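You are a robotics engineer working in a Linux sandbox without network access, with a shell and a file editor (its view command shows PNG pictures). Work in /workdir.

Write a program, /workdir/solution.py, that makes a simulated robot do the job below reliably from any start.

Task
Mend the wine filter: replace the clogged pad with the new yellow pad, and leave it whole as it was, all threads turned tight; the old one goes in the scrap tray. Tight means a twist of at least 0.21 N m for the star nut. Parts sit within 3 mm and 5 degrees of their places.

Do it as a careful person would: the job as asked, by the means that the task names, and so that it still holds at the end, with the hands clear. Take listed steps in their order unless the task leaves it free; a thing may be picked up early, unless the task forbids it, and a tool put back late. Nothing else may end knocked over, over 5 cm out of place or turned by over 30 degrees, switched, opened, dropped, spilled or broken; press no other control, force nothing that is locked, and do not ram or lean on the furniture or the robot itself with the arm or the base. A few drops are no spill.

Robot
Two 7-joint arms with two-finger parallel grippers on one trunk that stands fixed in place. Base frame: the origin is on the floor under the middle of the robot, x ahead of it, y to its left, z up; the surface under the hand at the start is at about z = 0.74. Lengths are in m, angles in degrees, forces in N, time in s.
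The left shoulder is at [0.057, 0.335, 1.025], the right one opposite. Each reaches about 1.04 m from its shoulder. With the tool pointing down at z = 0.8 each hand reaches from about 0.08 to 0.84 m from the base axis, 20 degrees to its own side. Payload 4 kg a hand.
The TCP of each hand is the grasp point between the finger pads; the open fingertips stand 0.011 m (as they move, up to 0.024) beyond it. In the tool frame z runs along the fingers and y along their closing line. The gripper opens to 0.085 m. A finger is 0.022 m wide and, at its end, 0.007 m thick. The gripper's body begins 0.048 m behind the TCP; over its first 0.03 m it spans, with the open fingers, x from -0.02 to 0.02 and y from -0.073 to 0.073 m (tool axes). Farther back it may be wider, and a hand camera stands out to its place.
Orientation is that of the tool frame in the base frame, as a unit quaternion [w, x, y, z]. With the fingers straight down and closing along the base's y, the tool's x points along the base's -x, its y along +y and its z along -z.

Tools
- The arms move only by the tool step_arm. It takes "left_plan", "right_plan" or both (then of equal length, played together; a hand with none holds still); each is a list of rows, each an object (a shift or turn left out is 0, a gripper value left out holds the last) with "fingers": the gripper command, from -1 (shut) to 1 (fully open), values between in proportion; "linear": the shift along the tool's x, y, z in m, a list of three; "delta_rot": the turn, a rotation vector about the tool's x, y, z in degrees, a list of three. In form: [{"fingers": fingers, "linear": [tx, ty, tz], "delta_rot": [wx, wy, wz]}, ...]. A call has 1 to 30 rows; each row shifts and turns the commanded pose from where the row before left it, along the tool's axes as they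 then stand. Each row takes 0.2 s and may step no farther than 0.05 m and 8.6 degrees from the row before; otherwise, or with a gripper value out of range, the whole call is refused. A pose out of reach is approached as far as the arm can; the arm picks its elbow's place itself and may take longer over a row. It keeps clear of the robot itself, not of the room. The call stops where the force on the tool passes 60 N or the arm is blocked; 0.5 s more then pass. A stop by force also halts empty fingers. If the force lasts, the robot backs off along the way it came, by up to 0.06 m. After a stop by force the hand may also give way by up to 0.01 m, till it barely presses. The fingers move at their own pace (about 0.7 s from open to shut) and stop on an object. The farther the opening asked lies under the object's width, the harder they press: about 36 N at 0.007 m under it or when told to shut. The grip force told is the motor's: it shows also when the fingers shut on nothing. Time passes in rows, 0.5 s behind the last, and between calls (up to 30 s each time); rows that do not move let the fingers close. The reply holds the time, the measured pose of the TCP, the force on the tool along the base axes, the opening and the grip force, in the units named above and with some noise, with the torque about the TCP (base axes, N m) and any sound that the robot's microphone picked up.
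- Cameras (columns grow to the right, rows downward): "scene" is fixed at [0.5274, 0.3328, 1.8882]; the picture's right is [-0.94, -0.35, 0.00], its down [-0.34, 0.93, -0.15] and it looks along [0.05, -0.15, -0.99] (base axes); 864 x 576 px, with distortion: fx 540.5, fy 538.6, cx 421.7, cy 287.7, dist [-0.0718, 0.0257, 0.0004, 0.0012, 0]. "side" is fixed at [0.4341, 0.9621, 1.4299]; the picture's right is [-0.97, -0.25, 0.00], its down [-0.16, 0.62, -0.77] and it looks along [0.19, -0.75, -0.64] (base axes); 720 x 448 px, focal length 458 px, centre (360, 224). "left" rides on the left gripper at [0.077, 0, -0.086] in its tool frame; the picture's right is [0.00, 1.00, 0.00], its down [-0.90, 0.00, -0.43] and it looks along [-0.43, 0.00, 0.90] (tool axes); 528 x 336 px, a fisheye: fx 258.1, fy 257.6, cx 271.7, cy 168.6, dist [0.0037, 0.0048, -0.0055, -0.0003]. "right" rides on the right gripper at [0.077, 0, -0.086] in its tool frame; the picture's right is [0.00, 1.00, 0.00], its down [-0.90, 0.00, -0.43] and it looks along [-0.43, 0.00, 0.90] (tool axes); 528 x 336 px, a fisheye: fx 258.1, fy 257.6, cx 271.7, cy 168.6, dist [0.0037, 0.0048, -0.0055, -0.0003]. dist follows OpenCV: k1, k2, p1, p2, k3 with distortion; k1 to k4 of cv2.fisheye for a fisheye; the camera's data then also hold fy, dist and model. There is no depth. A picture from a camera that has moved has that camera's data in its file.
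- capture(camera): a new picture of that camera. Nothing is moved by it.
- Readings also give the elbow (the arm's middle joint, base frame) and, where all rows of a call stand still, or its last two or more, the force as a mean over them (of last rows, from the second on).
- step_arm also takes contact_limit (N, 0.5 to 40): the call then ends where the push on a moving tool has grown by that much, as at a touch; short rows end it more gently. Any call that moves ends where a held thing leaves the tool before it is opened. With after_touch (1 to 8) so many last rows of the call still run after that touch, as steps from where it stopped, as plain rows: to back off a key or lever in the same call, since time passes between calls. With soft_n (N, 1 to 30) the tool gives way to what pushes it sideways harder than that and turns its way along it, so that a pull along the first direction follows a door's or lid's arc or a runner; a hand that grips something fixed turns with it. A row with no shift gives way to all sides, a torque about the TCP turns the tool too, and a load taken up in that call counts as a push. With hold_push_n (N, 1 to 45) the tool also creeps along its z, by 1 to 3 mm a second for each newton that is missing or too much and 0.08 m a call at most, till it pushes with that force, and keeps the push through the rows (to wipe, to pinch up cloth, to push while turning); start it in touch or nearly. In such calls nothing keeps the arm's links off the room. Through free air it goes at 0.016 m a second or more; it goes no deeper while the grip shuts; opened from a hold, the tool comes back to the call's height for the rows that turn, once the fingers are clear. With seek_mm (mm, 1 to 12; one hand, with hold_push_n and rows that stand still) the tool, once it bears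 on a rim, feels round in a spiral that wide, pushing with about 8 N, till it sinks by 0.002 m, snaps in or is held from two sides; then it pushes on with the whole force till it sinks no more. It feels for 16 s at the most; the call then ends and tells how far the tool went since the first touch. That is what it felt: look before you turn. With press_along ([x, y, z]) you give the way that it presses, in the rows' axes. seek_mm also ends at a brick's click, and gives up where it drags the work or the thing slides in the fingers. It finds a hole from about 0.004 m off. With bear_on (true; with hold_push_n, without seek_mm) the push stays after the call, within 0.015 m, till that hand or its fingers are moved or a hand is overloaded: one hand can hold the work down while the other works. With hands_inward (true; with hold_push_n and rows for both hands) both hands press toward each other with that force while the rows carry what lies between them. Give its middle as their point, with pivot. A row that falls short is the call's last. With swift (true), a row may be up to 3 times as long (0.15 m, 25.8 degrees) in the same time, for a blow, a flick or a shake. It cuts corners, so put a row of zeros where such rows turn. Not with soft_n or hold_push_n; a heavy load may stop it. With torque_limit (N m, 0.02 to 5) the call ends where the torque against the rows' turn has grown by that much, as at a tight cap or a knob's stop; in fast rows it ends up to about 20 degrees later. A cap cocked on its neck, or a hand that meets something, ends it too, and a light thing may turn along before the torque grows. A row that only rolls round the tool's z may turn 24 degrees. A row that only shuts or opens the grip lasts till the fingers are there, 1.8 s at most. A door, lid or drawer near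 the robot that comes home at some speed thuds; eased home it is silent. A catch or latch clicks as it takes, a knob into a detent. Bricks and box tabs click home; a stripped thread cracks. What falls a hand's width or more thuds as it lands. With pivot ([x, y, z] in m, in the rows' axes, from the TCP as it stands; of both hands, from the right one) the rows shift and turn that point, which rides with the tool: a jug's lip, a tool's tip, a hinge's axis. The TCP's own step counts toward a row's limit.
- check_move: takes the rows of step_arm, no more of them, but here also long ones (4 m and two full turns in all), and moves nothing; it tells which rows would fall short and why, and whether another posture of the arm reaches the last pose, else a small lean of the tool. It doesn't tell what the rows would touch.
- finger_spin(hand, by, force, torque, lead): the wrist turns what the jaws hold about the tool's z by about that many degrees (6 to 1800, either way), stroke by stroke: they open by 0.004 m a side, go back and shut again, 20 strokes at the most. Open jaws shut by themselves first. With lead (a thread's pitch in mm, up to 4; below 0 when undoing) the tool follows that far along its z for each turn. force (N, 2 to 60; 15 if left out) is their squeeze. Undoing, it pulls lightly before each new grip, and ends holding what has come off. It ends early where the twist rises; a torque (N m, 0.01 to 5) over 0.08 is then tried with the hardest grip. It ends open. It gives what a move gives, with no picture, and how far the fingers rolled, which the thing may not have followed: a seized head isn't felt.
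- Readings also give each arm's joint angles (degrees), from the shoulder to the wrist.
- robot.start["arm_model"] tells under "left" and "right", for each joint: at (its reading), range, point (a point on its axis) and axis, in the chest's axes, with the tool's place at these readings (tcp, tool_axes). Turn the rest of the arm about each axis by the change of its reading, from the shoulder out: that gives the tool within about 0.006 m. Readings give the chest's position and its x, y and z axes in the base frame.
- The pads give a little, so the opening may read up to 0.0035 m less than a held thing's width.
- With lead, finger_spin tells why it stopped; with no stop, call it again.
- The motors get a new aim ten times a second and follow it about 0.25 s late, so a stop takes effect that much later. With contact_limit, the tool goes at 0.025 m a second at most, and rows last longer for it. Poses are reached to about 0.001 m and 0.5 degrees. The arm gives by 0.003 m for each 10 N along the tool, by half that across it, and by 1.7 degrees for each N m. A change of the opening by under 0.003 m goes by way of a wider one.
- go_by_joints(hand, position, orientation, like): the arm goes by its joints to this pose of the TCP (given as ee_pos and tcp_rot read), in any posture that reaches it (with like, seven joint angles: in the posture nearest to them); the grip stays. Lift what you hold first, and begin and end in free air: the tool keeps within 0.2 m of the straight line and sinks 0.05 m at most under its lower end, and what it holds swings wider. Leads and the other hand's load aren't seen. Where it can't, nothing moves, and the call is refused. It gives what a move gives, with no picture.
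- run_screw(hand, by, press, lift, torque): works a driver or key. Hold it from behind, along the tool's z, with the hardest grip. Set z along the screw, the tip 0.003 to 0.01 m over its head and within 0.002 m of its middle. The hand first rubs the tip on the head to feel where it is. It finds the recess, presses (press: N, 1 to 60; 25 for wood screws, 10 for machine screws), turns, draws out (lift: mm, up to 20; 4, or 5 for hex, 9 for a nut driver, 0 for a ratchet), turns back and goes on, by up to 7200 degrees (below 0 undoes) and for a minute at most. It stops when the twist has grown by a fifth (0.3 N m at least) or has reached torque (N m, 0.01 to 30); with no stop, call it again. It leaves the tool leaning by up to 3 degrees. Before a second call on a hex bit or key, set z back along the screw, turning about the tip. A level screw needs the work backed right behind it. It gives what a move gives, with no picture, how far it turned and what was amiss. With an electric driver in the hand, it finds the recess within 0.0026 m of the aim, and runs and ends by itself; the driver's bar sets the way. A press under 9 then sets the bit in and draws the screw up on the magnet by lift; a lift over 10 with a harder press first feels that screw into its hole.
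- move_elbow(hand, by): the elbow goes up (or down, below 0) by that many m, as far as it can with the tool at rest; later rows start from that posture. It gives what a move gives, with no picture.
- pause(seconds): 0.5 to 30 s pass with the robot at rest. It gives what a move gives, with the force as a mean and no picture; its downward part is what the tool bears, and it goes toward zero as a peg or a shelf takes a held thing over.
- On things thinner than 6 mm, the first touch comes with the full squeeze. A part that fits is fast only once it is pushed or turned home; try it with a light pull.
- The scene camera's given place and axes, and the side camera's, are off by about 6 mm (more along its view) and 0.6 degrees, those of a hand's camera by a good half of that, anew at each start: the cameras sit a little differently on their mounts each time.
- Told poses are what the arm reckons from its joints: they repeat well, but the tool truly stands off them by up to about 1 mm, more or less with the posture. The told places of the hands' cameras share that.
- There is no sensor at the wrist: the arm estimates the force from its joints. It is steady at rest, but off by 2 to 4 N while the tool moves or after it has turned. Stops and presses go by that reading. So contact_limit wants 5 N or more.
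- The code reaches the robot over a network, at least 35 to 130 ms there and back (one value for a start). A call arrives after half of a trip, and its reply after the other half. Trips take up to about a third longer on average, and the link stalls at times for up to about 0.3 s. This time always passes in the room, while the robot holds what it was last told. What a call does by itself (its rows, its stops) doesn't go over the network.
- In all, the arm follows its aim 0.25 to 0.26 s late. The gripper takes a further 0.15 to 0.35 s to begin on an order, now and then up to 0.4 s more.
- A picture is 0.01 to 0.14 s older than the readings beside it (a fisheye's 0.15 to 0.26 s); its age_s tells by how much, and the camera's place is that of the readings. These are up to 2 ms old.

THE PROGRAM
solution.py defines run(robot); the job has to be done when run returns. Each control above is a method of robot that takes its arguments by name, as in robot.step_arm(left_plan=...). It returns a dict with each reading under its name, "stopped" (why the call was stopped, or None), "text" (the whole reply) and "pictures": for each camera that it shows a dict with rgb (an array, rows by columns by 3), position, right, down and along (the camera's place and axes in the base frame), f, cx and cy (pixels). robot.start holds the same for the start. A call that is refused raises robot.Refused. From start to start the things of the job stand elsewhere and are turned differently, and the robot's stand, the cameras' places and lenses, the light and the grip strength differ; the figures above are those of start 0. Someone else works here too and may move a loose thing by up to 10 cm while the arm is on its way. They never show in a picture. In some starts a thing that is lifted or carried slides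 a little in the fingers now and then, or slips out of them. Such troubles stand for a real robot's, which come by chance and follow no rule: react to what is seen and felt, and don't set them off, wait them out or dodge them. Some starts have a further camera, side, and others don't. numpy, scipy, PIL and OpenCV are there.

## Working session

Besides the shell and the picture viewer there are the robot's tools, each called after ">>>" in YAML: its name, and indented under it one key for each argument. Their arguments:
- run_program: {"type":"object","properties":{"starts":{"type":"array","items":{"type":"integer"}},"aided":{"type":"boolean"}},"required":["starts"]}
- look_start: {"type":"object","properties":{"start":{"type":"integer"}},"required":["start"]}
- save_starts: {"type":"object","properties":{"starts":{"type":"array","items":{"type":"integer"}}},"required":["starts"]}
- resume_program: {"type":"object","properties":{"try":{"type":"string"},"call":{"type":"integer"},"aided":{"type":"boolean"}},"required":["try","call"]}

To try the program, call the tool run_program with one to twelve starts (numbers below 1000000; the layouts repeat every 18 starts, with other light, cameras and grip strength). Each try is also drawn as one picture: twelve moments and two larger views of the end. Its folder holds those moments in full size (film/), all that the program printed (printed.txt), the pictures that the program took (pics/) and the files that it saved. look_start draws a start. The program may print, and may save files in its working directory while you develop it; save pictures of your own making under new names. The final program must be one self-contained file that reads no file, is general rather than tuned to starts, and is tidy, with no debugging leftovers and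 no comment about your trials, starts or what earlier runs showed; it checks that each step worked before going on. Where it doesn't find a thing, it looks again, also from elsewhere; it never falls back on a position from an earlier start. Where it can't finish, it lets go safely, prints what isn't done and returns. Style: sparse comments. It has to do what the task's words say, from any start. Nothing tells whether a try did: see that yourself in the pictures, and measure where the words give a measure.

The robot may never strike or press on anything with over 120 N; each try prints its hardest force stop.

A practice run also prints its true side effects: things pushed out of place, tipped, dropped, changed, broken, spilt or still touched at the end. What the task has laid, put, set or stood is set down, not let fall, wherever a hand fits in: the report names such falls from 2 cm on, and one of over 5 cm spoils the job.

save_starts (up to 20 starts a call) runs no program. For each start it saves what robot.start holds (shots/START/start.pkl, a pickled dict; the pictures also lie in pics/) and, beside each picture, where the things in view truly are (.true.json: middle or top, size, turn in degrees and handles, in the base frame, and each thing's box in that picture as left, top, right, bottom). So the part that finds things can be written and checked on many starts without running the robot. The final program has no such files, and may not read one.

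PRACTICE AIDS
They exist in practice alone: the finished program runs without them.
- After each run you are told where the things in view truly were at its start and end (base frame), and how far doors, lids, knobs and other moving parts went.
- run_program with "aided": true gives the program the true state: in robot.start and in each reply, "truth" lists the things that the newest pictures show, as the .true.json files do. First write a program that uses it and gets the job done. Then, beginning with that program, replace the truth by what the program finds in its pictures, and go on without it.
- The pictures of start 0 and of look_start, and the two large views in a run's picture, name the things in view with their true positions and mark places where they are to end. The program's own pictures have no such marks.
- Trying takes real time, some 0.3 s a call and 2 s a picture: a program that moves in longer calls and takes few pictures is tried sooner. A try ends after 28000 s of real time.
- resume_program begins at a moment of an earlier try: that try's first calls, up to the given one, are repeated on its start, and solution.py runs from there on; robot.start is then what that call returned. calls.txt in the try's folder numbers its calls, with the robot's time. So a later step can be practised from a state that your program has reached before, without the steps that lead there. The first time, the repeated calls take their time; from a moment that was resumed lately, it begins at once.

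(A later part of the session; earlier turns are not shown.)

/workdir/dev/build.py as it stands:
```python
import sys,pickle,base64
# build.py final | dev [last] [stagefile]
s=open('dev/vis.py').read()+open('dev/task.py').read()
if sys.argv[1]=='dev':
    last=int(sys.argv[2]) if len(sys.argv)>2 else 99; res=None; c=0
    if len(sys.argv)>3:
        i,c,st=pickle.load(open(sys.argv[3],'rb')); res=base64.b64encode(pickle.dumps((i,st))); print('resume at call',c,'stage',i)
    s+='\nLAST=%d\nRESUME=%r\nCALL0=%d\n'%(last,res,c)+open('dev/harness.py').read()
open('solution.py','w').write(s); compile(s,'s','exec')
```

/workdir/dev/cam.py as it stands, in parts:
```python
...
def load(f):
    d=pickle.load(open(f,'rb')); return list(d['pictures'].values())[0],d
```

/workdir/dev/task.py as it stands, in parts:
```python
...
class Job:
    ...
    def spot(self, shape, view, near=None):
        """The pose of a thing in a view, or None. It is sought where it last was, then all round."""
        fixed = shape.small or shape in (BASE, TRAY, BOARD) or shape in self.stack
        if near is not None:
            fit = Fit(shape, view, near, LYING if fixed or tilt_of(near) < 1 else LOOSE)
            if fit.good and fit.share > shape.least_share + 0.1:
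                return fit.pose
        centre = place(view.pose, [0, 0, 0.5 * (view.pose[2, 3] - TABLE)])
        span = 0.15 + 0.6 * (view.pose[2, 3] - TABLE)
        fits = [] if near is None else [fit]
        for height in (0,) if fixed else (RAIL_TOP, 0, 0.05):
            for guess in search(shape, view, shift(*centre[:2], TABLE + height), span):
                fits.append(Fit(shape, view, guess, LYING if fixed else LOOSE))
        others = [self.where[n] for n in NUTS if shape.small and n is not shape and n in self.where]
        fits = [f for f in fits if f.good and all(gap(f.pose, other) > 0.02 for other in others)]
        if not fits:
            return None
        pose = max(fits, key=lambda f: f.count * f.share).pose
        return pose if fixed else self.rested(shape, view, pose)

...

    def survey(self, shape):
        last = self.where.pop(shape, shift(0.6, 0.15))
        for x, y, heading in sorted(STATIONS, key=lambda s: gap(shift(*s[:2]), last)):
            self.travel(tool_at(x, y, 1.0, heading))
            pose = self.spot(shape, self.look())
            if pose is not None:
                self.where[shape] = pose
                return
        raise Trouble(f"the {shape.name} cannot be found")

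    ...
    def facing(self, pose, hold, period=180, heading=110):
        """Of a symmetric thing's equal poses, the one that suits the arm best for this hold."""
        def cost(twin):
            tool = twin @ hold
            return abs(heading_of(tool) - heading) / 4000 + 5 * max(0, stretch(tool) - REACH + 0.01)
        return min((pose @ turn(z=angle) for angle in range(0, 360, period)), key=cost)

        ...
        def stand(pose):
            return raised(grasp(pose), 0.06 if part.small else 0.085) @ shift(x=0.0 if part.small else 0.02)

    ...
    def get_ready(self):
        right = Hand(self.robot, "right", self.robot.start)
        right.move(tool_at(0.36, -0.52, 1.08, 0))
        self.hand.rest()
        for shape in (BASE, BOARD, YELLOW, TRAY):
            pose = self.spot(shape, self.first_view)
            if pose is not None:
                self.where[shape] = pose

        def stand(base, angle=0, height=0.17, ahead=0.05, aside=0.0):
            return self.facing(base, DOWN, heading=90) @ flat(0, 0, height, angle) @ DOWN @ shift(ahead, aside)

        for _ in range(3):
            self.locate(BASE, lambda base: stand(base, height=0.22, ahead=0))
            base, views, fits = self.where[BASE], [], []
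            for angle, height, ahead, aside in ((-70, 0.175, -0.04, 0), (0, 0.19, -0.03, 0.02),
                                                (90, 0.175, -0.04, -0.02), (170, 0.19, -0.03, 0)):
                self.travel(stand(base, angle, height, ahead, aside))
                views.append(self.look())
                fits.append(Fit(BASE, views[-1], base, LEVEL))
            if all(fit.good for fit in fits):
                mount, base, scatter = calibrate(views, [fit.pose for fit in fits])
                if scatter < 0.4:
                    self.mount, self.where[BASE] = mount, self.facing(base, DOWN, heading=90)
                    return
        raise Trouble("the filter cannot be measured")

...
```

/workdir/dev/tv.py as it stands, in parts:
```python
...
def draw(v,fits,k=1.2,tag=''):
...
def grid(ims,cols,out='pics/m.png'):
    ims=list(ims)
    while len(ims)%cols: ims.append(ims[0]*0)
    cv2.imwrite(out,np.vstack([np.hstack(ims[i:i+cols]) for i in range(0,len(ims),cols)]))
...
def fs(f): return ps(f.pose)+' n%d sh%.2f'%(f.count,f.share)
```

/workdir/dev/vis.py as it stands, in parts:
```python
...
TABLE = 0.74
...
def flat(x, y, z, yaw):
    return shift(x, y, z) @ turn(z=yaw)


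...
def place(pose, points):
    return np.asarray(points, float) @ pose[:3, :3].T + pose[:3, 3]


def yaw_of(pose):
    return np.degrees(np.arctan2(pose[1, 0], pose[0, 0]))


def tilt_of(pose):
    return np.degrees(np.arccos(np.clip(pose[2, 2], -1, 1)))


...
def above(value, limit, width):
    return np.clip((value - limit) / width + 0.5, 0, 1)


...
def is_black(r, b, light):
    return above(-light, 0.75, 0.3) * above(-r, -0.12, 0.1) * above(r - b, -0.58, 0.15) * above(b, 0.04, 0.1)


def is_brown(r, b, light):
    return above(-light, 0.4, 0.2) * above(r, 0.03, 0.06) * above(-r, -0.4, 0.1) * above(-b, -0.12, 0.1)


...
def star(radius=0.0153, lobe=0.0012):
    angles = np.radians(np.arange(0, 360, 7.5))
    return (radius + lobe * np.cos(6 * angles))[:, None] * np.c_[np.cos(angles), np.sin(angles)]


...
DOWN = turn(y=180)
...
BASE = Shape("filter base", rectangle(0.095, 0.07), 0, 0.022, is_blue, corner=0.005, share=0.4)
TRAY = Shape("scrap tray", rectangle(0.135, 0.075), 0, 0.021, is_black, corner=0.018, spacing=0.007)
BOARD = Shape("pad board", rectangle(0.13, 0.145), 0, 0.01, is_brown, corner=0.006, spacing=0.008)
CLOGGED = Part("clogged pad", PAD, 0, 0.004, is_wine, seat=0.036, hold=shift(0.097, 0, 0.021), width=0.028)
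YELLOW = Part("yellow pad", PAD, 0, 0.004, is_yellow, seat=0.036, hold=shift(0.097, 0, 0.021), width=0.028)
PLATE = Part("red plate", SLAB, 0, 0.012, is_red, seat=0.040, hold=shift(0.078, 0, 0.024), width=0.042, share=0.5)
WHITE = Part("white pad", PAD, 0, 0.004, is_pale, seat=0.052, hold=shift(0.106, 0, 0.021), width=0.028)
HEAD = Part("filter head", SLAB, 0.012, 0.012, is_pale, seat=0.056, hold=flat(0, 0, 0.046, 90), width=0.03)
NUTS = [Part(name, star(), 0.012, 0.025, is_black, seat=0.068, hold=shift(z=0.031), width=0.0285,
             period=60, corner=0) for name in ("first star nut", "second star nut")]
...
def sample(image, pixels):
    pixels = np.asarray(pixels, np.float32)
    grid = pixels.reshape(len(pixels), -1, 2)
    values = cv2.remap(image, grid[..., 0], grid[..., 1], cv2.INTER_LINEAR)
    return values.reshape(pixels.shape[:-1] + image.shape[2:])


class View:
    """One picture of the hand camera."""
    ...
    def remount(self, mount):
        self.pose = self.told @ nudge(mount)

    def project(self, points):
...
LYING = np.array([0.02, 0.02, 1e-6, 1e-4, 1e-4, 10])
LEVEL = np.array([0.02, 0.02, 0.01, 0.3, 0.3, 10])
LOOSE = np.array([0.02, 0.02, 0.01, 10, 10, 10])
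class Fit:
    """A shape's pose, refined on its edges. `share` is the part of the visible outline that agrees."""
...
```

```bash
cd /workdir; grep -v '^  #.*\(capture\|rest\)' runs/009_start16/log.txt | cut -c1-200 | head -24; echo; cut -c1-200 runs/009_start0/log.txt | grep -v 'capture' | awk 'NR<34 || NR>48'
cat >> dev/tv.py <<'E'
ALL = {s.name: s for s in [BASE, TRAY, BOARD, CLOGGED, YELLOW, PLATE, WHITE, HEAD, *NUTS]}
def cap(run,n,mount=None):
    d=pickle.load(open(f'runs/{run}/c{n:03d}.pkl','rb')); p=d['p']; st=d['state']
    p['rgb']=cv2.imdecode(np.frombuffer(p['png'],np.uint8),1)
    v=View(p,st['on_tool'],st['mount'] if mount is None else mount,d['opening'],st['tint']); v.st=st; v.truth=d['truth']; v.n=n; return v
def caps(run):
    import glob
    return sorted(int(f[-7:-4]) for f in glob.glob(f'runs/{run}/c[0-9][0-9][0-9].pkl'))
E
cat > dev/t8.py <<'E'
from tv import *
ims=[]
for run in ('009_start16','009_start2','009_start0'):
  for n in caps(run)[:4]:
    v=cap(run,n); t=[t for t in v.truth if t['name']=='filter head'][0]
    f=Fit(BASE,v,flat(*t['centre'][:2],TABLE,t['yaw'])); print(run,n,fs(f)); ims.append(draw(v,[(BASE,f)],0.9,run+' %d'%n))
grid(ims,4)
E
python3 dev/t8.py
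```

```text
STAGE 0 measure the filter at call 0
  #1 move<get_ready t4/4 (457.3 293.3 1117.5|0.00 t0.1) j7 159 F[-0.2 -0.2  0.3] T0.05 w85.1/0  
    spot filter base (607.2 184.2 740.0|83.83 t0.0) n71 sh0.48 exp False [([0.596, 0.187, 0.78], -96.0, 0)]
    spot pad board (640.8 470.2 740.0|92.64 t0.0) n69 sh0.63 exp False 
    spot yellow pad (570.8 472.0 750.0|92.49 t0.0) n142 sh1.00 exp False [([0.569, 0.474, 0.764], -87.0, 0)]
    spot scrap tray (608.0 -124.2 740.0|111.60 t0.0) n78 sh0.80 exp False 
  #3 move<travel<locate t10/11 (607.0 183.4 959.2|83.84 t0.2) j7 69 F[ 1.1 -2.7  3.8] T0.15 w85.1/0  
    spot filter base False exp (607.2 184.2 740.0|83.83 t0.0) [([0.596, 0.187, 0.78], -96.0, 0)]
  #6 move<travel<survey t14/18 (580.6 150.2 1000.8|179.77 t0.4) j7 -21 F[ 1.5 -3.1  4.5] T0.20 w85.1/0  
    spot filter base False exp False [([0.596, 0.187, 0.78], -96.0, 0)]
  #9 move<travel<survey t18/23 (430.2 199.2 1000.2|-179.77 t0.4) j7 -21 F[ 1.6 -4.5  6. ] T0.22 w85.1/0  
    spot filter base (610.7 190.6 740.0|83.36 t0.0) n55 sh0.93 exp False [([0.596, 0.187, 0.78], -96.0, 0)]
  #12 move<travel<locate t23/29 (609.9 190.9 960.1|83.35 t0.2) j7 72 F[-0.2 -1.3  4.8] T0.13 w85.1/0  
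    spot filter base False exp (610.7 190.6 740.0|83.36 t0.0) [([0.596, 0.187, 0.78], -96.0, 0)]
  #15 move<travel<survey t28/36 (580.1 150.0 1000.5|179.89 t0.5) j7 -20 F[-0.7 -2.9  6. ] T0.08 w85.1/0  
    spot filter base False exp False [([0.596, 0.187, 0.78], -96.0, 0)]
  #18 move<travel<survey t30/41 (429.6 200.3 1000.4|179.89 t0.3) j7 -20 F[-0.6 -3.9  5.9] T0.18 w85.1/0  
    spot filter base (610.6 190.6 740.0|83.33 t0.0) n55 sh0.93 exp False [([0.596, 0.187, 0.78], -96.0, 0)]
  #21 move<travel<locate t35/46 (610.9 190.8 959.2|83.35 t0.3) j7 73 F[ 0.1 -2.1  4.1] T0.24 w85.1/0  
    spot filter base False exp (610.6 190.6 740.0|83.33 t0.0) [([0.596, 0.187, 0.78], -96.0, 0)]
  #24 move<travel<survey t39/52 (579.7 149.9 999.4|180.00 t0.3) j7 -19 F[-0.5 -4.   6.5] T0.22 w85.1/0  
    spot filter base False exp False [([0.596, 0.187, 0.78], -96.0, 0)]
  #27 move<travel<survey t43/57 (430.8 200.0 1000.2|180.00 t0.2) j7 -19 F[-0.7 -4.7  6. ] T0.02 w85.1/0  
    spot filter base (610.5 190.5 740.0|83.30 t0.0) n56 sh0.92 exp False [([0.596, 0.187, 0.78], -96.0, 0)]

STAGE 0 measure the filter at call 0
  #1 move<get_ready t4/6 (444.8 311.5 1104.4|-0.11 t0.0) j7 167 F[-0.4  1.2  0.7] T-0.02 w85.1/0  
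  #2 rest<get_ready t5/7 (444.9 311.5 1104.4|-0.11 t0.0) j7 167 F[-0.3  1.3  0.8] T-0.03 w85.1/0  
    spot filter base (727.2 195.3 740.0|86.39 t0.0) n54 sh0.46 exp False [([0.699, 0.195, 0.78], -96.0, 0)]
    spot pad board (656.7 493.5 740.0|93.63 t0.0) n105 sh0.98 exp False 
    spot yellow pad (582.4 489.4 762.0|93.62 t0.0) n142 sh1.00 exp False [([0.582, 0.49, 0.764], -87.0, 0)]
    spot scrap tray (630.9 -130.7 740.0|82.36 t0.0) n64 sh0.65 exp False 
  #3 move<travel<locate t12/17 (712.2 199.2 961.7|86.35 t0.1) j7 78 F[ 0.3 -1.5  0.2] T-0.27 w85.1/0  
  #4 rest<look<locate<get_ready t13/19 (712.0 199.2 961.6|86.35 t0.1) j7 78 F[ 0.9 -1.6  0.3] T-0.27 w85.1/0  
    spot filter base (712.2 196.5 740.0|84.60 t0.0) n128 sh0.83 exp (727.2 195.3 740.0|86.39 t0.0) [([0.699, 0.195, 0.78], -96.0, 0)]
  #6 move<travel<get_ready t17/24 (730.7 209.6 913.7|14.82 t0.1) j7 148 F[0.  1.4 0.3] T-0.07 w85.1/0  
  #7 rest<look<get_ready t18/24 (730.6 209.6 913.2|14.82 t0.1) j7 148 F[-0.7  1.2 -0.5] T-0.06 w85.1/0  
  #9 move<travel<get_ready t20/29 (695.1 228.2 930.4|84.73 t0.2) j7 80 F[ 2.2 -2.  -0.1] T-0.18 w85.1/0  
  #10 rest<look<get_ready t21/30 (695.2 228.3 930.2|84.49 t0.2) j7 80 F[ 2.7 -2.3  0.1] T-0.17 w85.1/0  
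  #12 move<travel<get_ready t24/34 (673.9 220.1 914.8|174.61 t0.4) j7 -4 F[ 3.2 -2.4 -0.5] T-0.35 w85.1/0  
  #13 rest<look<get_ready t25/36 (674.1 220.2 915.0|174.50 t0.4) j7 -4 F[ 3.1 -2.6 -1.2] T-0.33 w85.1/0  
  #15 move<travel<get_ready t28/39 (704.4 167.8 930.0|-105.21 t0.2) j7 -83 F[ 0.4 -1.   1.1] T-0.38 w85.1/0  
  #16 rest<look<get_ready t29/40 (704.4 167.9 929.9|-105.27 t0.2) j7 -83 F[ 0.5 -1.7  0.3] T-0.38 w85.1/0  
mount [-1.43 -0.31 -6.49  0.05  0.17  0.18] (712.1 194.0 740.0|84.40 t0.0)
STAGE 1 take off the first nut at call 17
  #18 move<travel<locate t34/47 (719.0 223.2 916.3|89.84 t0.2) j7 78 F[ 1.4 -2.3 -1.1] T-0.28 w85.1/0  
  #19 rest<look<locate<unscrew t36/49 (718.9 223.2 916.2|89.84 t0.2) j7 78 F[ 1.3 -2.2 -1.2] T-0.28 w85.1/0  
    spot filter base (712.1 193.9 740.0|84.38 t0.0) n120 sh0.83 exp (712.1 194.0 740.0|84.40 t0.0) [([0.699, 0.195, 0.78], -96.0, 0)]
  #21 move<travel<unscrew t37/51 (719.7 263.0 879.3|84.32 t0.2) j7 86 F[ 1.6 -1.8 -0.4] T-0.31 w45.2/0  
  #22 roll<unscrew<take_nut_off t38/53 (719.4 264.3 878.9|23.90 t0.2) j7 132 F[ 2.4 -0.9  0.4] T-0.08 w45.2/0  
  #23 move<settle<unscrew t39/54 (719.0 262.8 869.7|24.60 t0.3) j7 131 F[ 1.3 -0.5  0.2] T-0.08 w45.2/0  
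  #24 move<settle<unscrew t40/55 (719.0 263.7 868.1|24.60 t0.3) j7 131 F[ 1.6 -0.4 -0.3] T-0.05 w45.2/0  
  #25 move<lower<unscrew t41/57 (718.8 263.7 840.4|24.60 t0.3) j7 130 F[-1.4 -0.8 -0.5] T-0.06 w45.2/0  
  #26 move<settle<unscrew t42/58 (719.0 263.3 838.5|24.13 t0.3) j7 130 F[-2.  -2.4  0.2] T-0.05 w45.2/0  
  #27 move<settle<unscrew t43/59 (719.0 263.2 838.5|24.60 t0.2) j7 130 F[-2.1 -2.3  0.6] T-0.05 w45.2/0  
  #28 grip<unscrew<take_nut_off t45/63 (719.1 262.9 838.7|24.60 t0.2) j7 130 F[-0.2 -3.7  0.3] T-0.07 w28.3/35  
  #29 roll<unscrew<take_nut_off t50/82 (719.2 262.9 839.9|-40.86 t0.2) j7 -126 F[-0.9 -3.7 -1.2] T-0.14 w28.3/36  
  #30 grip<unscrew<take_nut_off t51/86 (718.7 264.1 840.0|-40.71 t0.2) j7 -126 F[-2.2 -0.1  1. ] T-0.06 w41.2/0  
  #46 grip<unscrew<take_nut_off t106/196 (719.0 263.8 845.6|-41.84 t0.3) j7 -122 F[-1.3  0.8  1.1] T-0.11 w41.6/0  
  #47 roll<unscrew<take_nut_off t112/202 (718.5 262.6 845.1|18.42 t0.0) j7 136 F[-2.2 -0.8  0.9] T0.01 w41.2/0  
  #48 grip<unscrew<take_nut_off t114/208 (718.5 263.0 845.3|18.30 t0.0) j7 137 F[-3.2 -2.5  1.4] T0.03 w28.3/35  
  #49 roll<unscrew<take_nut_off t120/225 (718.8 263.1 846.1|-40.13 t0.0) j7 -124 F[-2.4 -0.8  0.8] T-0.16 w28.3/35  
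  #50 grip<unscrew<take_nut_off t121/227 (719.0 263.5 846.2|-40.13 t0.0) j7 -124 F[-1.2 -0.9  1.1] T-0.14 w41.2/0  
  #51 roll<unscrew<take_nut_off t126/233 (718.9 263.9 846.7|19.70 t0.1) j7 133 F[-0.2 -0.1  0.9] T-0.09 w41.2/0  
  #52 grip<unscrew<take_nut_off t128/237 (718.9 263.1 846.1|19.70 t0.2) j7 133 F[ 1.3 -1.5  0.8] T-0.04 w28.3/36  
  #53 roll<unscrew<take_nut_off t133/253 (718.9 263.1 847.2|-41.94 t0.3) j7 -122 F[-1.8 -3.7  0.2] T-0.11 w28.3/35  
  #54 unscrew<take_nut_off t135/257 (718.9 263.1 847.3|-41.58 t0.3) j7 -122 F[ 0.5 -3.9 -5.3] T-0.16 w28.3/35  
  #55 slide<unscrew<take_nut_off t135/259 (718.9 263.1 847.2|-41.58 t0.3) j7 -122 F[-1.4 -4.   0. ] T-0.14 w28.3/35  
  #56 grip<unscrew<take_nut_off t136/261 (718.7 264.1 847.3|-41.58 t0.3) j7 -122 F[-1.8 -1.1  1. ] T-0.09 w41.2/0  
  #57 roll<unscrew<take_nut_off t142/266 (718.9 263.8 847.1|17.95 t0.1) j7 135 F[ 0.4 -0.7 -0.1] T0.03 w41.2/0  
  #58 grip<unscrew<take_nut_off t144/270 (719.3 263.1 847.2|17.95 t0.3) j7 135 F[ 0.8 -2.8  0.3] T0.05 w28.3/35  
  #59 roll<unscrew<take_nut_off t149/284 (719.0 263.0 849.3|-41.73 t0.1) j7 -122 F[-0.7 -2.4 -0.8] T-0.12 w28.3/35  
  #60 unscrew<take_nut_off t150/287 (718.8 263.9 852.6|-41.58 t0.3) j7 -122 F[-2.8  0.8 -1.3] T-0.11 w28.3/35  
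  #61 slide<unscrew<take_nut_off t152/291 (718.5 263.8 903.2|-41.69 t0.3) j7 -125 F[-0.4  0.2  0. ] T-0.10 w28.3/36  
  #62 move<travel<set_down t158/301 (360.1 -0.3 802.5|120.25 t0.6) j7 28 F[ 0.  -1.7  1.7] T-0.26 w28.3/35  
  #63 rest<look<set_down<put_aside t159/303 (360.3 -0.3 802.8|120.25 t0.6) j7 28 F[-0.5 -1.7  1.5] T-0.27 w28.3/35  
    refit first star nut [0. 0. 0. 0. 0. 0.] n2 sh0.08 KEPT (360.4 0.3 771.6|120.11 t0.5) [([0.361, -0.001, 0.784], -60.0, 1), ([0.706, 0.124, 0.821], -96.0, 0)]
  #65 move<set_down<put_aside t160/306 (360.0 -0.4 782.8|119.74 t0.3) j7 29 F[-0.9 -1.7  1.2] T-0.29 w28.3/35  
  #66 move<lower<set_down t162/308 (360.5 -0.3 772.1|120.25 t0.3) j7 29 F[ 0.3  1.2 -1.1] T0.04 w28.3/35 stopped in row 3 (left hand): the force on the tool changed by as much as was asked; the comman
  #67 grip<release<set_down t163/309 (360.4 -0.3 772.0|120.25 t0.3) j7 29 F[ 0.6  0.6 -1.7] T0.05 w42.4/0  
  #68 slide<release<set_down t164/310 (359.7 -0.4 817.5|120.25 t0.3) j7 26 F[ 0.3  2.  -0.3] T-0.11 w42.4/0  
009_start16 5 (611.0 186.4 740.0 | yaw -96.31 rx -0.00 ry 0.00) n32 sh0.21
009_start16 8 (608.7 190.8 740.0 | yaw -96.56 rx 0.00 ry -0.00) n57 sh0.37
009_start16 11 (610.7 190.6 740.0 | yaw -96.64 rx -0.00 ry 0.00) n55 sh0.93
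009_start16 14 (611.5 187.2 740.0 | yaw -95.91 rx 0.00 ry 0.00) n21 sh0.14
009_start2 5 (536.4 176.4 740.0 | yaw -54.59 rx -0.00 ry -0.00) n36 sh0.23
009_start2 8 (535.8 175.1 740.0 | yaw -54.22 rx 0.00 ry -0.00) n61 sh0.40
009_start2 11 (537.2 175.3 740.0 | yaw -54.39 rx -0.00 ry -0.00) n66 sh0.65
009_start2 14 (536.3 176.1 740.0 | yaw -54.34 rx 0.00 ry -0.00) n13 sh0.08
009_start0 5 (712.0 196.4 740.0 | yaw -95.56 rx -0.00 ry -0.00) n129 sh0.84
009_start0 8 (715.1 193.3 740.0 | yaw -95.56 rx -0.00 ry 0.00) n50 sh0.32
009_start0 11 (712.7 194.4 740.0 | yaw -95.47 rx 0.00 ry -0.00) n65 sh0.48
009_start0 14 (708.2 192.6 740.0 | yaw -95.50 rx 0.00 ry -0.00) n52 sh0.34
```

View /workdir/pics/m.png

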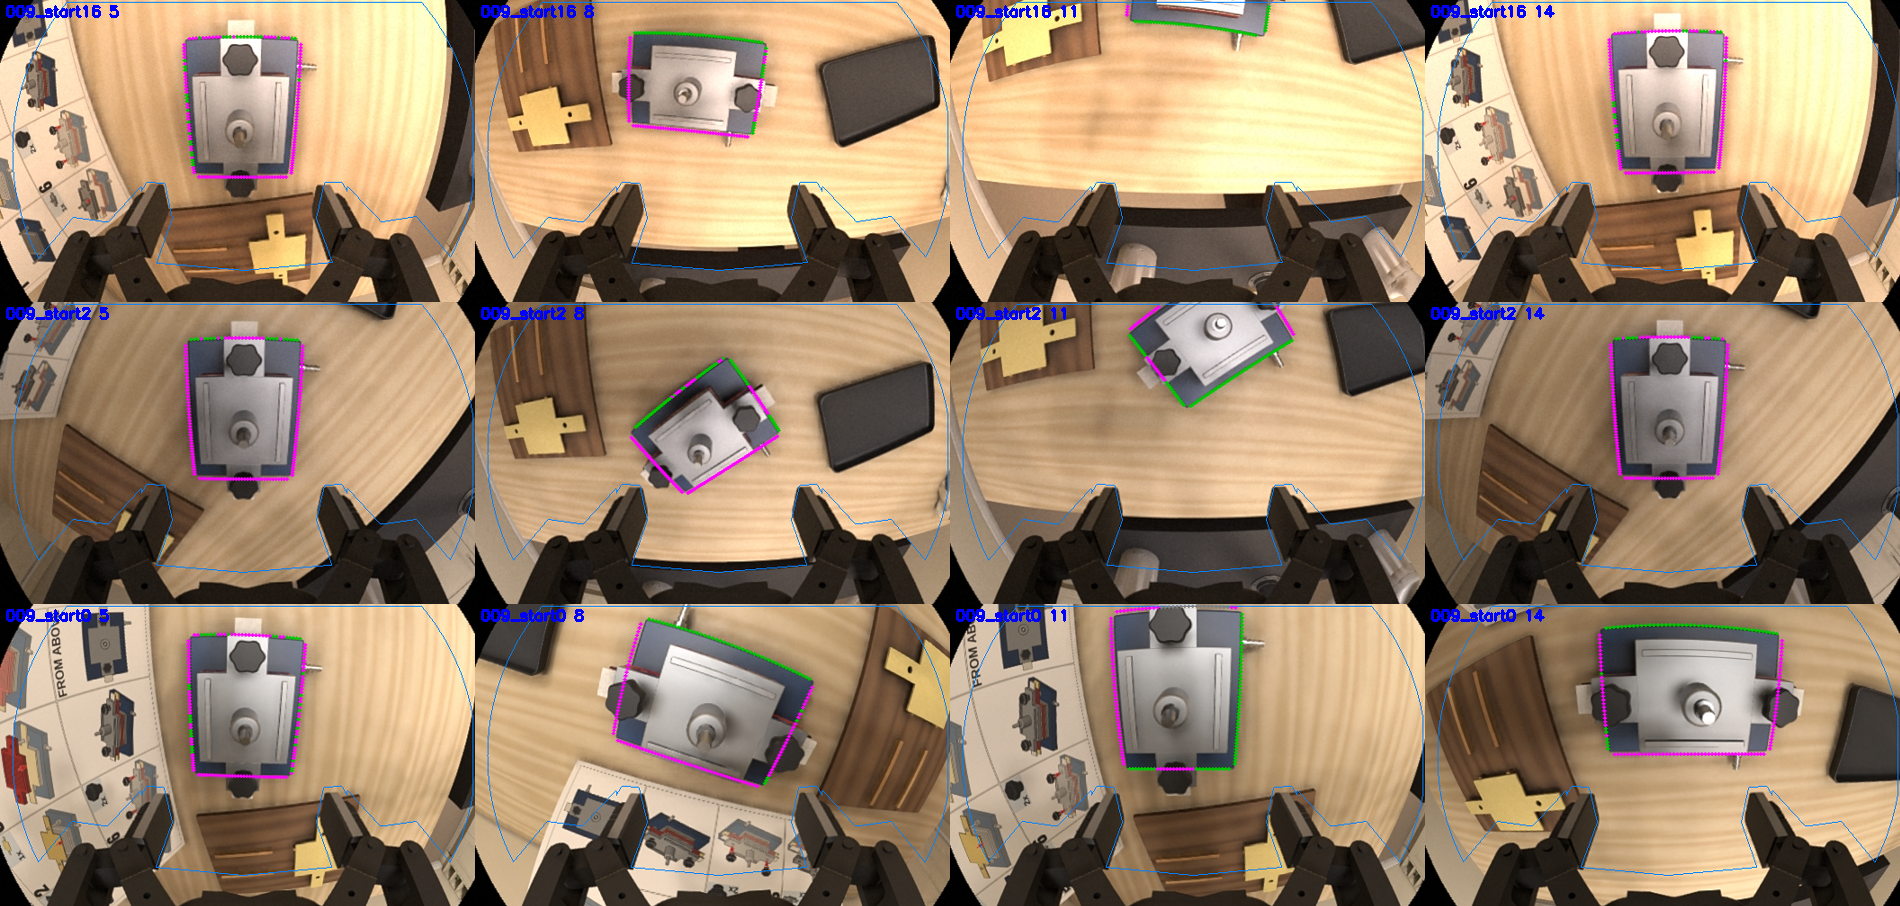

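```bash
cd /workdir && cat > dev/t8.py <<'E'
from tv import *
ims=[]
for run in ('009_start16','009_start2','009_start0','009_start14'):
  for n in caps(run)[:3]:
    v=cap(run,n); t=[t for t in v.truth if t['name']=='filter head'][0]
    f=Fit(BASE,v,flat(*t['centre'][:2],TABLE,t['yaw']),LEVEL)
    px=v.project(place(f.pose,[[x,y,.022] for x in(-.085,.085) for y in(-.06,.06)]))
    print(run,n,fs(f),[sample(c,px) for c in v.colour])
for run in ('009_start0','009_start14'):
    v=cap(run,caps(run)[-1]); P=v.tool@v.st['in_hand']
    px=v.project(place(P,[[0,0,.026],[.012,0,.026],[-.012,0,.026],[-.0165,0,.018],[.0165,0,.018]]))
    print([sample(c,px) for c in v.colour])
    f=Fit(NUTS[0],v,P,[0.001, 0.0003, 0.0005, 0.3, 0.3, 1]); print(fs(f))
    im=draw(v,[(NUTS[0],f)],4); ims.append(im[560:1100,800:1400])
grid(ims,2)
E
python3 dev/t8.py
```

```text
009_start16 5 (612.6 186.2 731.2 | yaw -96.66 rx -0.23 ry 0.05) n142 sh0.92 [array([-0.33, -0.33, -0.2 , -0.25], dtype=float32), array([0.52, 0.55, 0.38, 0.43], dtype=float32), array([-0.97, -1.14, -0.26, -0.54], dtype=float32)]
009_start16 8 (609.0 189.3 731.0 | yaw -96.58 rx 0.16 ry 0.02) n102 sh0.66 [array([-0.27, -0.32, -0.21, -0.21], dtype=float32), array([0.48, 0.5 , 0.39, 0.4 ], dtype=float32), array([-0.96, -0.97, -0.42, -0.42], dtype=float32)]
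009_start16 11 (611.2 188.1 731.6 | yaw -96.65 rx -0.00 ry 0.00) n60 sh1.00 [array([-0.27,  0.  , -0.21,  0.  ], dtype=float32), array([0.46, 0.  , 0.4 , 0.  ], dtype=float32), array([-0.75,  0.  , -0.36,  0.  ], dtype=float32)]
009_start2 5 (536.0 176.2 731.2 | yaw -54.51 rx -0.12 ry -0.11) n140 sh0.91 [array([-0.31, -0.34, -0.19, -0.26], dtype=float32), array([0.5 , 0.53, 0.37, 0.42], dtype=float32), array([-0.7 , -1.14, -0.33, -0.7 ], dtype=float32)]
009_start2 8 (534.4 175.1 731.2 | yaw -54.50 rx 0.13 ry 0.33) n97 sh0.63 [array([-0.3 , -0.28, -0.21, -0.21], dtype=float32), array([0.48, 0.48, 0.38, 0.37], dtype=float32), array([-0.71, -0.86, -0.44, -0.54], dtype=float32)]
009_start2 11 (535.2 175.7 731.6 | yaw -54.40 rx -0.05 ry -0.01) n91 sh0.88 [array([-0.23, -0.27, -0.23,  0.  ], dtype=float32), array([0.42, 0.46, 0.4 , 0.  ], dtype=float32), array([-0.56, -0.83, -0.49,  0.  ], dtype=float32)]
009_start0 5 (712.0 197.1 734.7 | yaw -95.50 rx 0.23 ry 0.01) n136 sh0.88 [array([-0.34, -0.36, -0.2 , -0.26], dtype=float32), array([0.5 , 0.51, 0.36, 0.42], dtype=float32), array([-1.  , -1.25, -0.35, -0.63], dtype=float32)]
009_start0 8 (715.1 195.2 735.1 | yaw -95.53 rx -0.02 ry -0.24) n91 sh0.59 [array([-0.32, -0.25, -0.21, -0.31], dtype=float32), array([0.48, 0.42, 0.37, 0.48], dtype=float32), array([-0.88, -1.42, -0.29, -0.71], dtype=float32)]
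009_start0 11 (711.9 197.4 734.6 | yaw -95.50 rx 0.06 ry 0.10) n104 sh0.68 [array([-0.34, -0.38, -0.2 , -0.28], dtype=float32), array([0.5 , 0.52, 0.35, 0.45], dtype=float32), array([-1.03, -1.26, -0.32, -0.68], dtype=float32)]
009_start14 5 (640.3 171.8 733.3 | yaw -51.76 rx 0.05 ry -0.35) n129 sh0.84 [array([-0.3 , -0.35, -0.21, -0.26], dtype=float32), array([0.51, 0.55, 0.38, 0.44], dtype=float32), array([-0.76, -1.21, -0.38, -0.89], dtype=float32)]
009_start14 8 (641.4 171.1 733.5 | yaw -51.71 rx -0.13 ry -0.16) n84 sh0.59 [array([-0.29, -0.35, -0.24, -0.29], dtype=float32), array([0.48, 0.54, 0.42, 0.46], dtype=float32), array([-0.6 , -1.34, -0.4 , -0.85], dtype=float32)]
009_start14 11 (640.2 172.1 733.5 | yaw -51.70 rx 0.09 ry -0.23) n103 sh0.67 [array([-0.32, -0.35, -0.22, -0.29], dtype=float32), array([0.49, 0.53, 0.38, 0.45], dtype=float32), array([-0.76, -1.3 , -0.44, -0.9 ], dtype=float32)]
[array([-0.04,  0.05, -0.04,  0.03, -0.04], dtype=float32), array([ 0.08, -0.09,  0.11, -0.03,  0.1 ], dtype=float32), array([-1.96, -1.49, -1.91, -1.35, -1.94], dtype=float32)]
(361.1 -0.8 771.3 | yaw 120.00 rx 0.46 ry 0.09) n5 sh0.19
[array([-0.  ,  0.  , -0.02,  0.04, -0.01], dtype=float32), array([ 0.09,  0.01,  0.09, -0.03,  0.06], dtype=float32), array([-2.08, -0.64, -1.96, -1.3 , -2.09], dtype=float32)]
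(361.1 -2.7 770.2 | yaw 119.69 rx 0.17 ry -0.02) n7 sh0.27
```

View /workdir/pics/m.png

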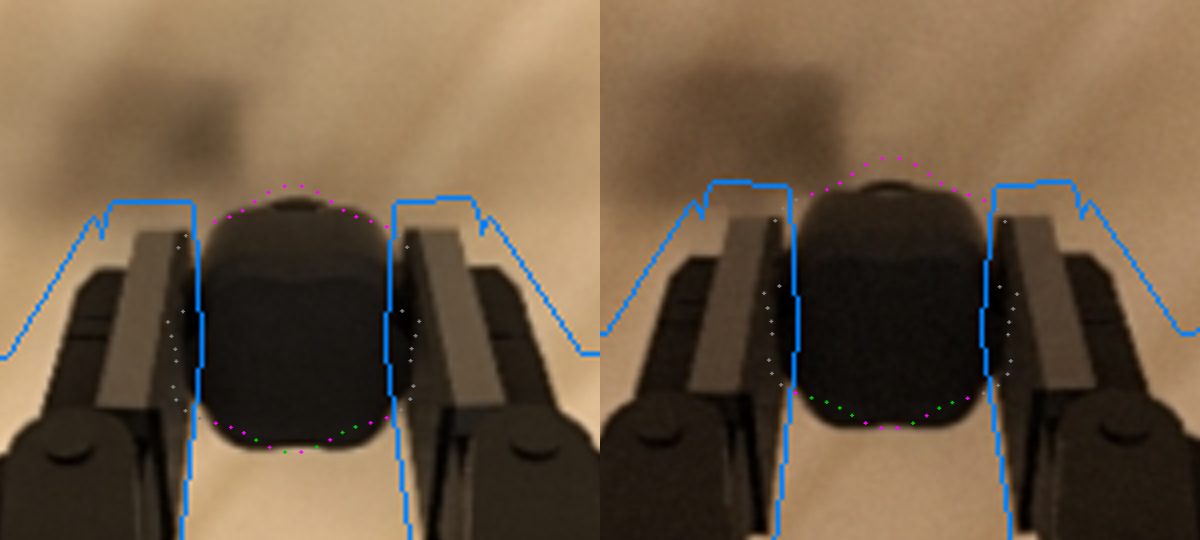

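```bash
cd /workdir && python3 - <<'E'
s=open('dev/vis.py').read()
s=s.replace("(radius + lobe * np.cos(6 * angles))","(radius - lobe * np.cos(6 * angles))")
s=s.replace('''def is_brown(''','''def is_knob(r, b, light):
    return np.maximum(is_black(r, b, light), above(-light, 1.15, 0.3) * above(-r, -0.12, 0.06) * above(r - b, -0.5, 0.15))


def is_brown(''')
s=s.replace("0.012, 0.025, is_black, seat","0.012, 0.025, is_knob, seat")
open('dev/vis.py','w').write(s)
s=open('dev/task.py').read()
s=s.replace('''        if near is not None:
            fit = Fit(shape, view, near, LYING if fixed or tilt_of(near) < 1 else LOOSE)''','''        lying = LYING if self.mount.any() else LEVEL
        if near is not None:
            fit = Fit(shape, view, near, lying if fixed or tilt_of(near) < 1 else LOOSE)''')
s=s.replace("fits.append(Fit(shape, view, guess, LYING if fixed else LOOSE))","fits.append(Fit(shape, view, guess, lying if fixed else LOOSE))")
s=s.replace('''        def stand(base, angle=0, height=0.17, ahead=0.05, aside=0.0):
            return self.facing(base, DOWN, heading=90) @''','''        def stand(base, angle=0, height=0.17, ahead=0.05, aside=0.0):
            base = flat(*base[:2, 3], TABLE, yaw_of(base))
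            return self.facing(base, DOWN, heading=90) @''')
s=s.replace('''        for shape in (BASE, BOARD, YELLOW, TRAY):
            pose = self.spot(shape, self.first_view)
            if pose is not None:
                self.where[shape] = pose
''','''        self.take_stock(self.first_view, [BASE])
''')
s=s.replace('''self.facing(base, DOWN, heading=90)
                    return
''','''self.facing(base, DOWN, heading=90)
                    self.first_view.remount(mount)
                    self.take_stock(self.first_view, [BOARD, YELLOW, TRAY])
                    return
''')
s=s.replace('''    def survey(self, shape):''','''    def take_stock(self, view, shapes):
        for shape in shapes:
            pose = self.spot(shape, view)
            if pose is not None:
                self.where[shape] = pose

    def survey(self, shape):''')
open('dev/task.py','w').write(s)
E
python3 dev/t8.py | tail -4; python3 dev/build.py dev 10
```

```text
[array([-0.04,  0.05, -0.04,  0.03, -0.04], dtype=float32), array([ 0.08, -0.09,  0.11, -0.03,  0.1 ], dtype=float32), array([-1.96, -1.49, -1.91, -1.35, -1.94], dtype=float32)]
(359.9 0.3 771.0 | yaw 120.23 rx 0.33 ry 0.20) n24 sh0.96
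[array([-0.  ,  0.  , -0.02,  0.04, -0.01], dtype=float32), array([ 0.09,  0.01,  0.09, -0.03,  0.06], dtype=float32), array([-2.08, -0.64, -1.96, -1.3 , -2.09], dtype=float32)]
(360.1 -1.2 770.1 | yaw 119.83 rx 0.13 ry 0.07) n17 sh0.65
```

>>> run_program:
  starts: [16,0,2,5,12,7]
  aided: true

```text
start 16: the program ran to its end; ended at 370 s after 155 calls; force stops 0; side effects: fi nut1 is still touched; picture: runs/010_start16/film.png
truly, at the start (base frame, m): filter base middle [0.596, 0.187, 0.78], turned -96.0 degrees; yellow pad middle [0.569, 0.474, 0.764], turned -87.0 degrees; red filter plate middle [0.61, 0.186, 0.786], turned -96.0 degrees; white pad middle [0.61, 0.186, 0.794], turned -96.0 degrees; filter head middle [0.61, 0.186, 0.832], turned -96.0 degrees; star nut middle [0.618, 0.256, 0.821], turned -96.0 degrees; star nut middle [0.602, 0.116, 0.821], turned -96.0 degrees; clogged pad middle [0.61, 0.186, 0.778], turned -96.0 degrees; scrap top [0.625, -0.152, 0.744], turned -68.0 degrees; scrap tray middle [0.625, -0.152, 0.751], turned -68.0 degrees
truly, at the end (base frame, m): filter base middle [0.596, 0.188, 0.78], turned -97.0 degrees; yellow pad middle [0.569, 0.474, 0.764], turned -87.0 degrees; red filter plate middle [0.61, 0.187, 0.786], turned -97.0 degrees; white pad middle [0.61, 0.187, 0.794], turned -97.0 degrees; filter head middle [0.61, 0.187, 0.832], turned -97.0 degrees; star nut middle [0.361, -0.001, 0.753], turned -60.0 degrees; star nut middle [0.601, 0.117, 0.827], turned -36.0 degrees; clogged pad middle [0.61, 0.187, 0.778], turned -97.0 degrees; scrap top [0.625, -0.152, 0.744], turned -68.0 degrees; scrap tray middle [0.625, -0.152, 0.751], turned -68.0 degrees; muslin middle [0.4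, -0.533, 0.759], its own corners [[0.305, -0.573, 0.741], [0.348, -0.5, 0.741], [0.453, -0.508, 0.741], [0.394, -0.604, 0.742]], 23% lying open; wine filter leaflet middle [0.942, 0.139, 0.873], turned -84.0 degrees; pad board middle [0.644, 0.478, 0.751], turned -87.0 degrees; blue glass cloth middle [0.576, -0.557, 0.76], its own corners [[0.573, -0.56, 0.741], [0.62, -0.44, 0.758], [0.628, -0.485, 0.771], [0.477, -0.613, 0.741]], 22% lying open
FAILED 2 take off the second nut Trouble('the second star nut does not come off')

start 0: the program ran to its end; ended at 455 s after 211 calls; force stops 0; side effects: fi nut1 is still touched; picture: runs/010_start0/film.png
truly, at the start (base frame, m): filter base middle [0.699, 0.195, 0.78], turned -96.0 degrees; yellow pad middle [0.582, 0.49, 0.764], turned -87.0 degrees; red filter plate middle [0.713, 0.193, 0.786], turned -96.0 degrees; white pad middle [0.713, 0.193, 0.794], turned -96.0 degrees; filter head middle [0.713, 0.193, 0.832], turned -96.0 degrees; star nut middle [0.719, 0.263, 0.821], turned -96.0 degrees; star nut middle [0.706, 0.124, 0.821], turned -96.0 degrees; clogged pad middle [0.713, 0.193, 0.778], turned -96.0 degrees; scrap top [0.624, -0.158, 0.744], turned -98.0 degrees; scrap tray middle [0.624, -0.158, 0.751], turned -98.0 degrees
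truly, at the end (base frame, m): filter base middle [0.698, 0.196, 0.78], turned -96.0 degrees; yellow pad middle [0.582, 0.49, 0.764], turned -87.0 degrees; red filter plate middle [0.711, 0.194, 0.786], turned -96.0 degrees; white pad middle [0.712, 0.194, 0.794], turned -96.0 degrees; filter head middle [0.711, 0.194, 0.832], turned -96.0 degrees; star nut middle [0.361, -0.001, 0.754], turned -143.0 degrees; star nut middle [0.704, 0.125, 0.828], turned 36.0 degrees; clogged pad middle [0.712, 0.194, 0.778], turned -96.0 degrees; scrap top [0.624, -0.158, 0.744], turned -98.0 degrees; wine filter leaflet middle [0.933, 0.233, 0.873], turned -92.0 degrees; scrap tray middle [0.624, -0.158, 0.751], turned -98.0 degrees; muslin middle [0.4, -0.533, 0.759], its own corners [[0.305, -0.573, 0.741], [0.348, -0.5, 0.741], [0.453, -0.509, 0.741], [0.394, -0.604, 0.742]], 23% lying open; pad board middle [0.656, 0.494, 0.751], turned -87.0 degrees; blue glass cloth middle [0.575, -0.557, 0.76], its own corners [[0.573, -0.56, 0.741], [0.619, -0.44, 0.758], [0.627, -0.485, 0.771], [0.477, -0.613, 0.741]], 22% lying open
The first star nut has slipped out of the fingers.
FAILED 2 take off the second nut Trouble('the second star nut does not come off')

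start 2: the program ran to its end; ended at 477 s after 267 calls; force stops 0; side effects: fi clogged is still touched; picture: runs/010_start2/film.png
truly, at the start (base frame, m): filter base middle [0.526, 0.166, 0.78], turned -55.0 degrees; yellow pad middle [0.558, 0.487, 0.764], turned -89.0 degrees; red filter plate middle [0.537, 0.174, 0.786], turned -55.0 degrees; white pad middle [0.537, 0.174, 0.794], turned -55.0 degrees; filter head middle [0.537, 0.174, 0.832], turned -55.0 degrees; star nut middle [0.497, 0.231, 0.821], turned -55.0 degrees; star nut middle [0.578, 0.117, 0.821], turned -55.0 degrees; clogged pad middle [0.537, 0.174, 0.778], turned -55.0 degrees; scrap top [0.572, -0.155, 0.744], turned -69.0 degrees; scrap tray middle [0.572, -0.155, 0.751], turned -69.0 degrees
truly, at the end (base frame, m): filter base middle [0.525, 0.167, 0.78], turned -55.0 degrees; yellow pad middle [0.558, 0.487, 0.764], turned -89.0 degrees; red filter plate middle [0.351, 0.531, 0.746], turned -90.0 degrees; white pad middle [0.693, 0.488, 0.764], turned -89.0 degrees; filter head middle [0.342, 0.349, 0.776], turned 0.0 degrees; star nut middle [0.357, -0.002, 0.753], turned -2.0 degrees; star nut middle [0.359, -0.098, 0.753], turned -120.0 degrees; clogged pad middle [0.524, -0.126, 0.98], turned -11.0 degrees; scrap top [0.572, -0.155, 0.744], turned -69.0 degrees; scrap tray middle [0.572, -0.155, 0.751], turned -69.0 degrees; muslin middle [0.35, -0.533, 0.759], its own corners [[0.255, -0.573, 0.741], [0.298, -0.5, 0.741], [0.403, -0.508, 0.741], [0.344, -0.604, 0.742]], 23% lying open; blue glass cloth middle [0.526, -0.557, 0.76], its own corners [[0.523, -0.56, 0.741], [0.57, -0.44, 0.758], [0.578, -0.485, 0.771], [0.427, -0.613, 0.741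]], 22% lying open
FAILED 6 put the clogged pad in the scrap tray Trouble('the scrap tray cannot be made out')

start 5: the program ran to its end; ended at 473 s after 272 calls; force stops 0; side effects: fi clogged is still touched; picture: runs/010_start5/film.png
truly, at the start (base frame, m): filter base middle [0.644, 0.177, 0.78], turned -112.0 degrees; yellow pad middle [0.609, 0.46, 0.764], turned -87.0 degrees; red filter plate middle [0.656, 0.172, 0.786], turned -112.0 degrees; white pad middle [0.656, 0.172, 0.794], turned -112.0 degrees; filter head middle [0.656, 0.172, 0.832], turned -112.0 degrees; star nut middle [0.682, 0.237, 0.821], turned -112.0 degrees; star nut middle [0.631, 0.107, 0.821], turned -112.0 degrees; clogged pad middle [0.656, 0.172, 0.778], turned -112.0 degrees; scrap top [0.625, -0.166, 0.744], turned -108.0 degrees; scrap tray middle [0.625, -0.166, 0.751], turned -108.0 degrees; pad board middle [0.684, 0.464, 0.751], turned -87.0 degrees
truly, at the end (base frame, m): filter base middle [0.644, 0.177, 0.78], turned -112.0 degrees; yellow pad middle [0.609, 0.46, 0.764], turned -87.0 degrees; red filter plate middle [0.351, 0.44, 0.746], turned -90.0 degrees; white pad middle [0.745, 0.467, 0.764], turned -87.0 degrees; filter head middle [0.361, 0.178, 0.776], turned 180.0 degrees; star nut middle [0.362, -0.003, 0.753], turned -60.0 degrees; star nut middle [0.361, -0.102, 0.753], turned 0.0 degrees; clogged pad middle [0.517, -0.137, 0.98], turned -12.0 degrees; scrap top [0.625, -0.166, 0.744], turned -108.0 degrees; muslin middle [0.4, -0.533, 0.759], its own corners [[0.305, -0.573, 0.741], [0.348, -0.5, 0.741], [0.453, -0.508, 0.741], [0.394, -0.604, 0.742]], 23% lying open; scrap tray middle [0.625, -0.166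, 0.751], turned -108.0 degrees; blue glass cloth middle [0.576, -0.557, 0.76], its own corners [[0.573, -0.56, 0.741], [0.62, -0.44, 0.758], [0.628, -0.485, 0.771], [0.477, -0.613, 0.741]], 22% lying open
The second star nut has slipped out of the fingers.
The white pad has slipped out of the fingers.
FAILED 6 put the clogged pad in the scrap tray Trouble('the scrap tray cannot be made out')

start 12: the program ran to its end; ended at 383 s after 158 calls; force stops 0; side effects: fi nut1 is still touched; picture: runs/010_start12/film.png
truly, at the start (base frame, m): filter base middle [0.616, 0.153, 0.78], turned -71.0 degrees; yellow pad middle [0.602, 0.496, 0.764], turned -91.0 degrees; red filter plate middle [0.629, 0.158, 0.786], turned -71.0 degrees; white pad middle [0.629, 0.158, 0.794], turned -71.0 degrees; filter head middle [0.629, 0.158, 0.832], turned -71.0 degrees; star nut middle [0.605, 0.224, 0.821], turned -71.0 degrees; star nut middle [0.652, 0.092, 0.821], turned -71.0 degrees; clogged pad middle [0.629, 0.158, 0.778], turned -71.0 degrees; scrap top [0.616, -0.141, 0.744], turned -102.0 degrees; scrap tray middle [0.616, -0.141, 0.751], turned -102.0 degrees
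truly, at the end (base frame, m): filter base middle [0.614, 0.155, 0.78], turned -72.0 degrees; yellow pad middle [0.602, 0.496, 0.764], turned -91.0 degrees; red filter plate middle [0.627, 0.159, 0.786], turned -72.0 degrees; white pad middle [0.627, 0.159, 0.794], turned -72.0 degrees; filter head middle [0.627, 0.159, 0.832], turned -72.0 degrees; star nut middle [0.36, 0.001, 0.753], turned -60.0 degrees; star nut middle [0.649, 0.092, 0.826], turned 117.0 degrees; clogged pad middle [0.627, 0.159, 0.778], turned -72.0 degrees; scrap top [0.616, -0.141, 0.744], turned -102.0 degrees; wine filter leaflet middle [0.922, 0.096, 0.873], turned -80.0 degrees; scrap tray middle [0.616, -0.141, 0.751], turned -102.0 degrees; muslin middle [0.4, -0.533, 0.759], its own corners [[0.305, -0.573, 0.741], [0.348, -0.5, 0.741], [0.453, -0.509, 0.741], [0.394, -0.604, 0.742]], 23% lying open; blue glass cloth middle [0.575, -0.557, 0.76], its own corners [[0.573, -0.56, 0.741], [0.619, -0.44, 0.758], [0.627, -0.485, 0.771], [0.477, -0.613, 0.741]], 22% lying open; pad board middle [0.677, 0.495, 0.751], turned -91.0 degrees
FAILED 2 take off the second nut Trouble('the second star nut does not come off')

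start 7: the program ran to its end; ended at 375 s after 156 calls; force stops 0; side effects: fi nut1 is still touched; picture: runs/010_start7/film.png
truly, at the start (base frame, m): filter base middle [0.583, 0.125, 0.78], turned -119.0 degrees; yellow pad middle [0.55, 0.433, 0.764], turned -98.0 degrees; red filter plate middle [0.595, 0.118, 0.786], turned -119.0 degrees; white pad middle [0.595, 0.118, 0.794], turned -119.0 degrees; filter head middle [0.595, 0.118, 0.832], turned -119.0 degrees; star nut middle [0.628, 0.18, 0.821], turned -119.0 degrees; star nut middle [0.562, 0.057, 0.821], turned -119.0 degrees; clogged pad middle [0.595, 0.118, 0.778], turned -119.0 degrees; scrap top [0.549, -0.188, 0.744], turned -87.0 degrees; scrap tray middle [0.549, -0.188, 0.751], turned -87.0 degrees
truly, at the end (base frame, m): filter base middle [0.583, 0.125, 0.78], turned -119.0 degrees; yellow pad middle [0.55, 0.433, 0.764], turned -98.0 degrees; red filter plate middle [0.595, 0.119, 0.786], turned -119.0 degrees; white pad middle [0.595, 0.119, 0.794], turned -119.0 degrees; filter head middle [0.595, 0.119, 0.832], turned -119.0 degrees; star nut middle [0.359, 0.002, 0.753], turned -59.0 degrees; star nut middle [0.562, 0.057, 0.828], turned 82.0 degrees; clogged pad middle [0.595, 0.119, 0.778], turned -119.0 degrees; scrap top [0.549, -0.188, 0.744], turned -87.0 degrees; scrap tray middle [0.549, -0.188, 0.751], turned -87.0 degrees; muslin middle [0.35, -0.583, 0.759], its own corners [[0.255, -0.623, 0.741], [0.298, -0.55, 0.741], [0.403, -0.558, 0.741], [0.344, -0.654, 0.742]], 23% lying open; wine filter leaflet middle [0.917, 0.073, 0.873], turned -88.0 degrees; blue glass cloth middle [0.526, -0.607, 0.76], its own corners [[0.523,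 -0.61, 0.741], [0.57, -0.49, 0.758], [0.578, -0.535, 0.771], [0.427, -0.663, 0.741]], 22% lying open; pad board middle [0.625, 0.423, 0.751], turned -98.0 degrees
FAILED 2 take off the second nut Trouble('the second star nut does not come off')
```

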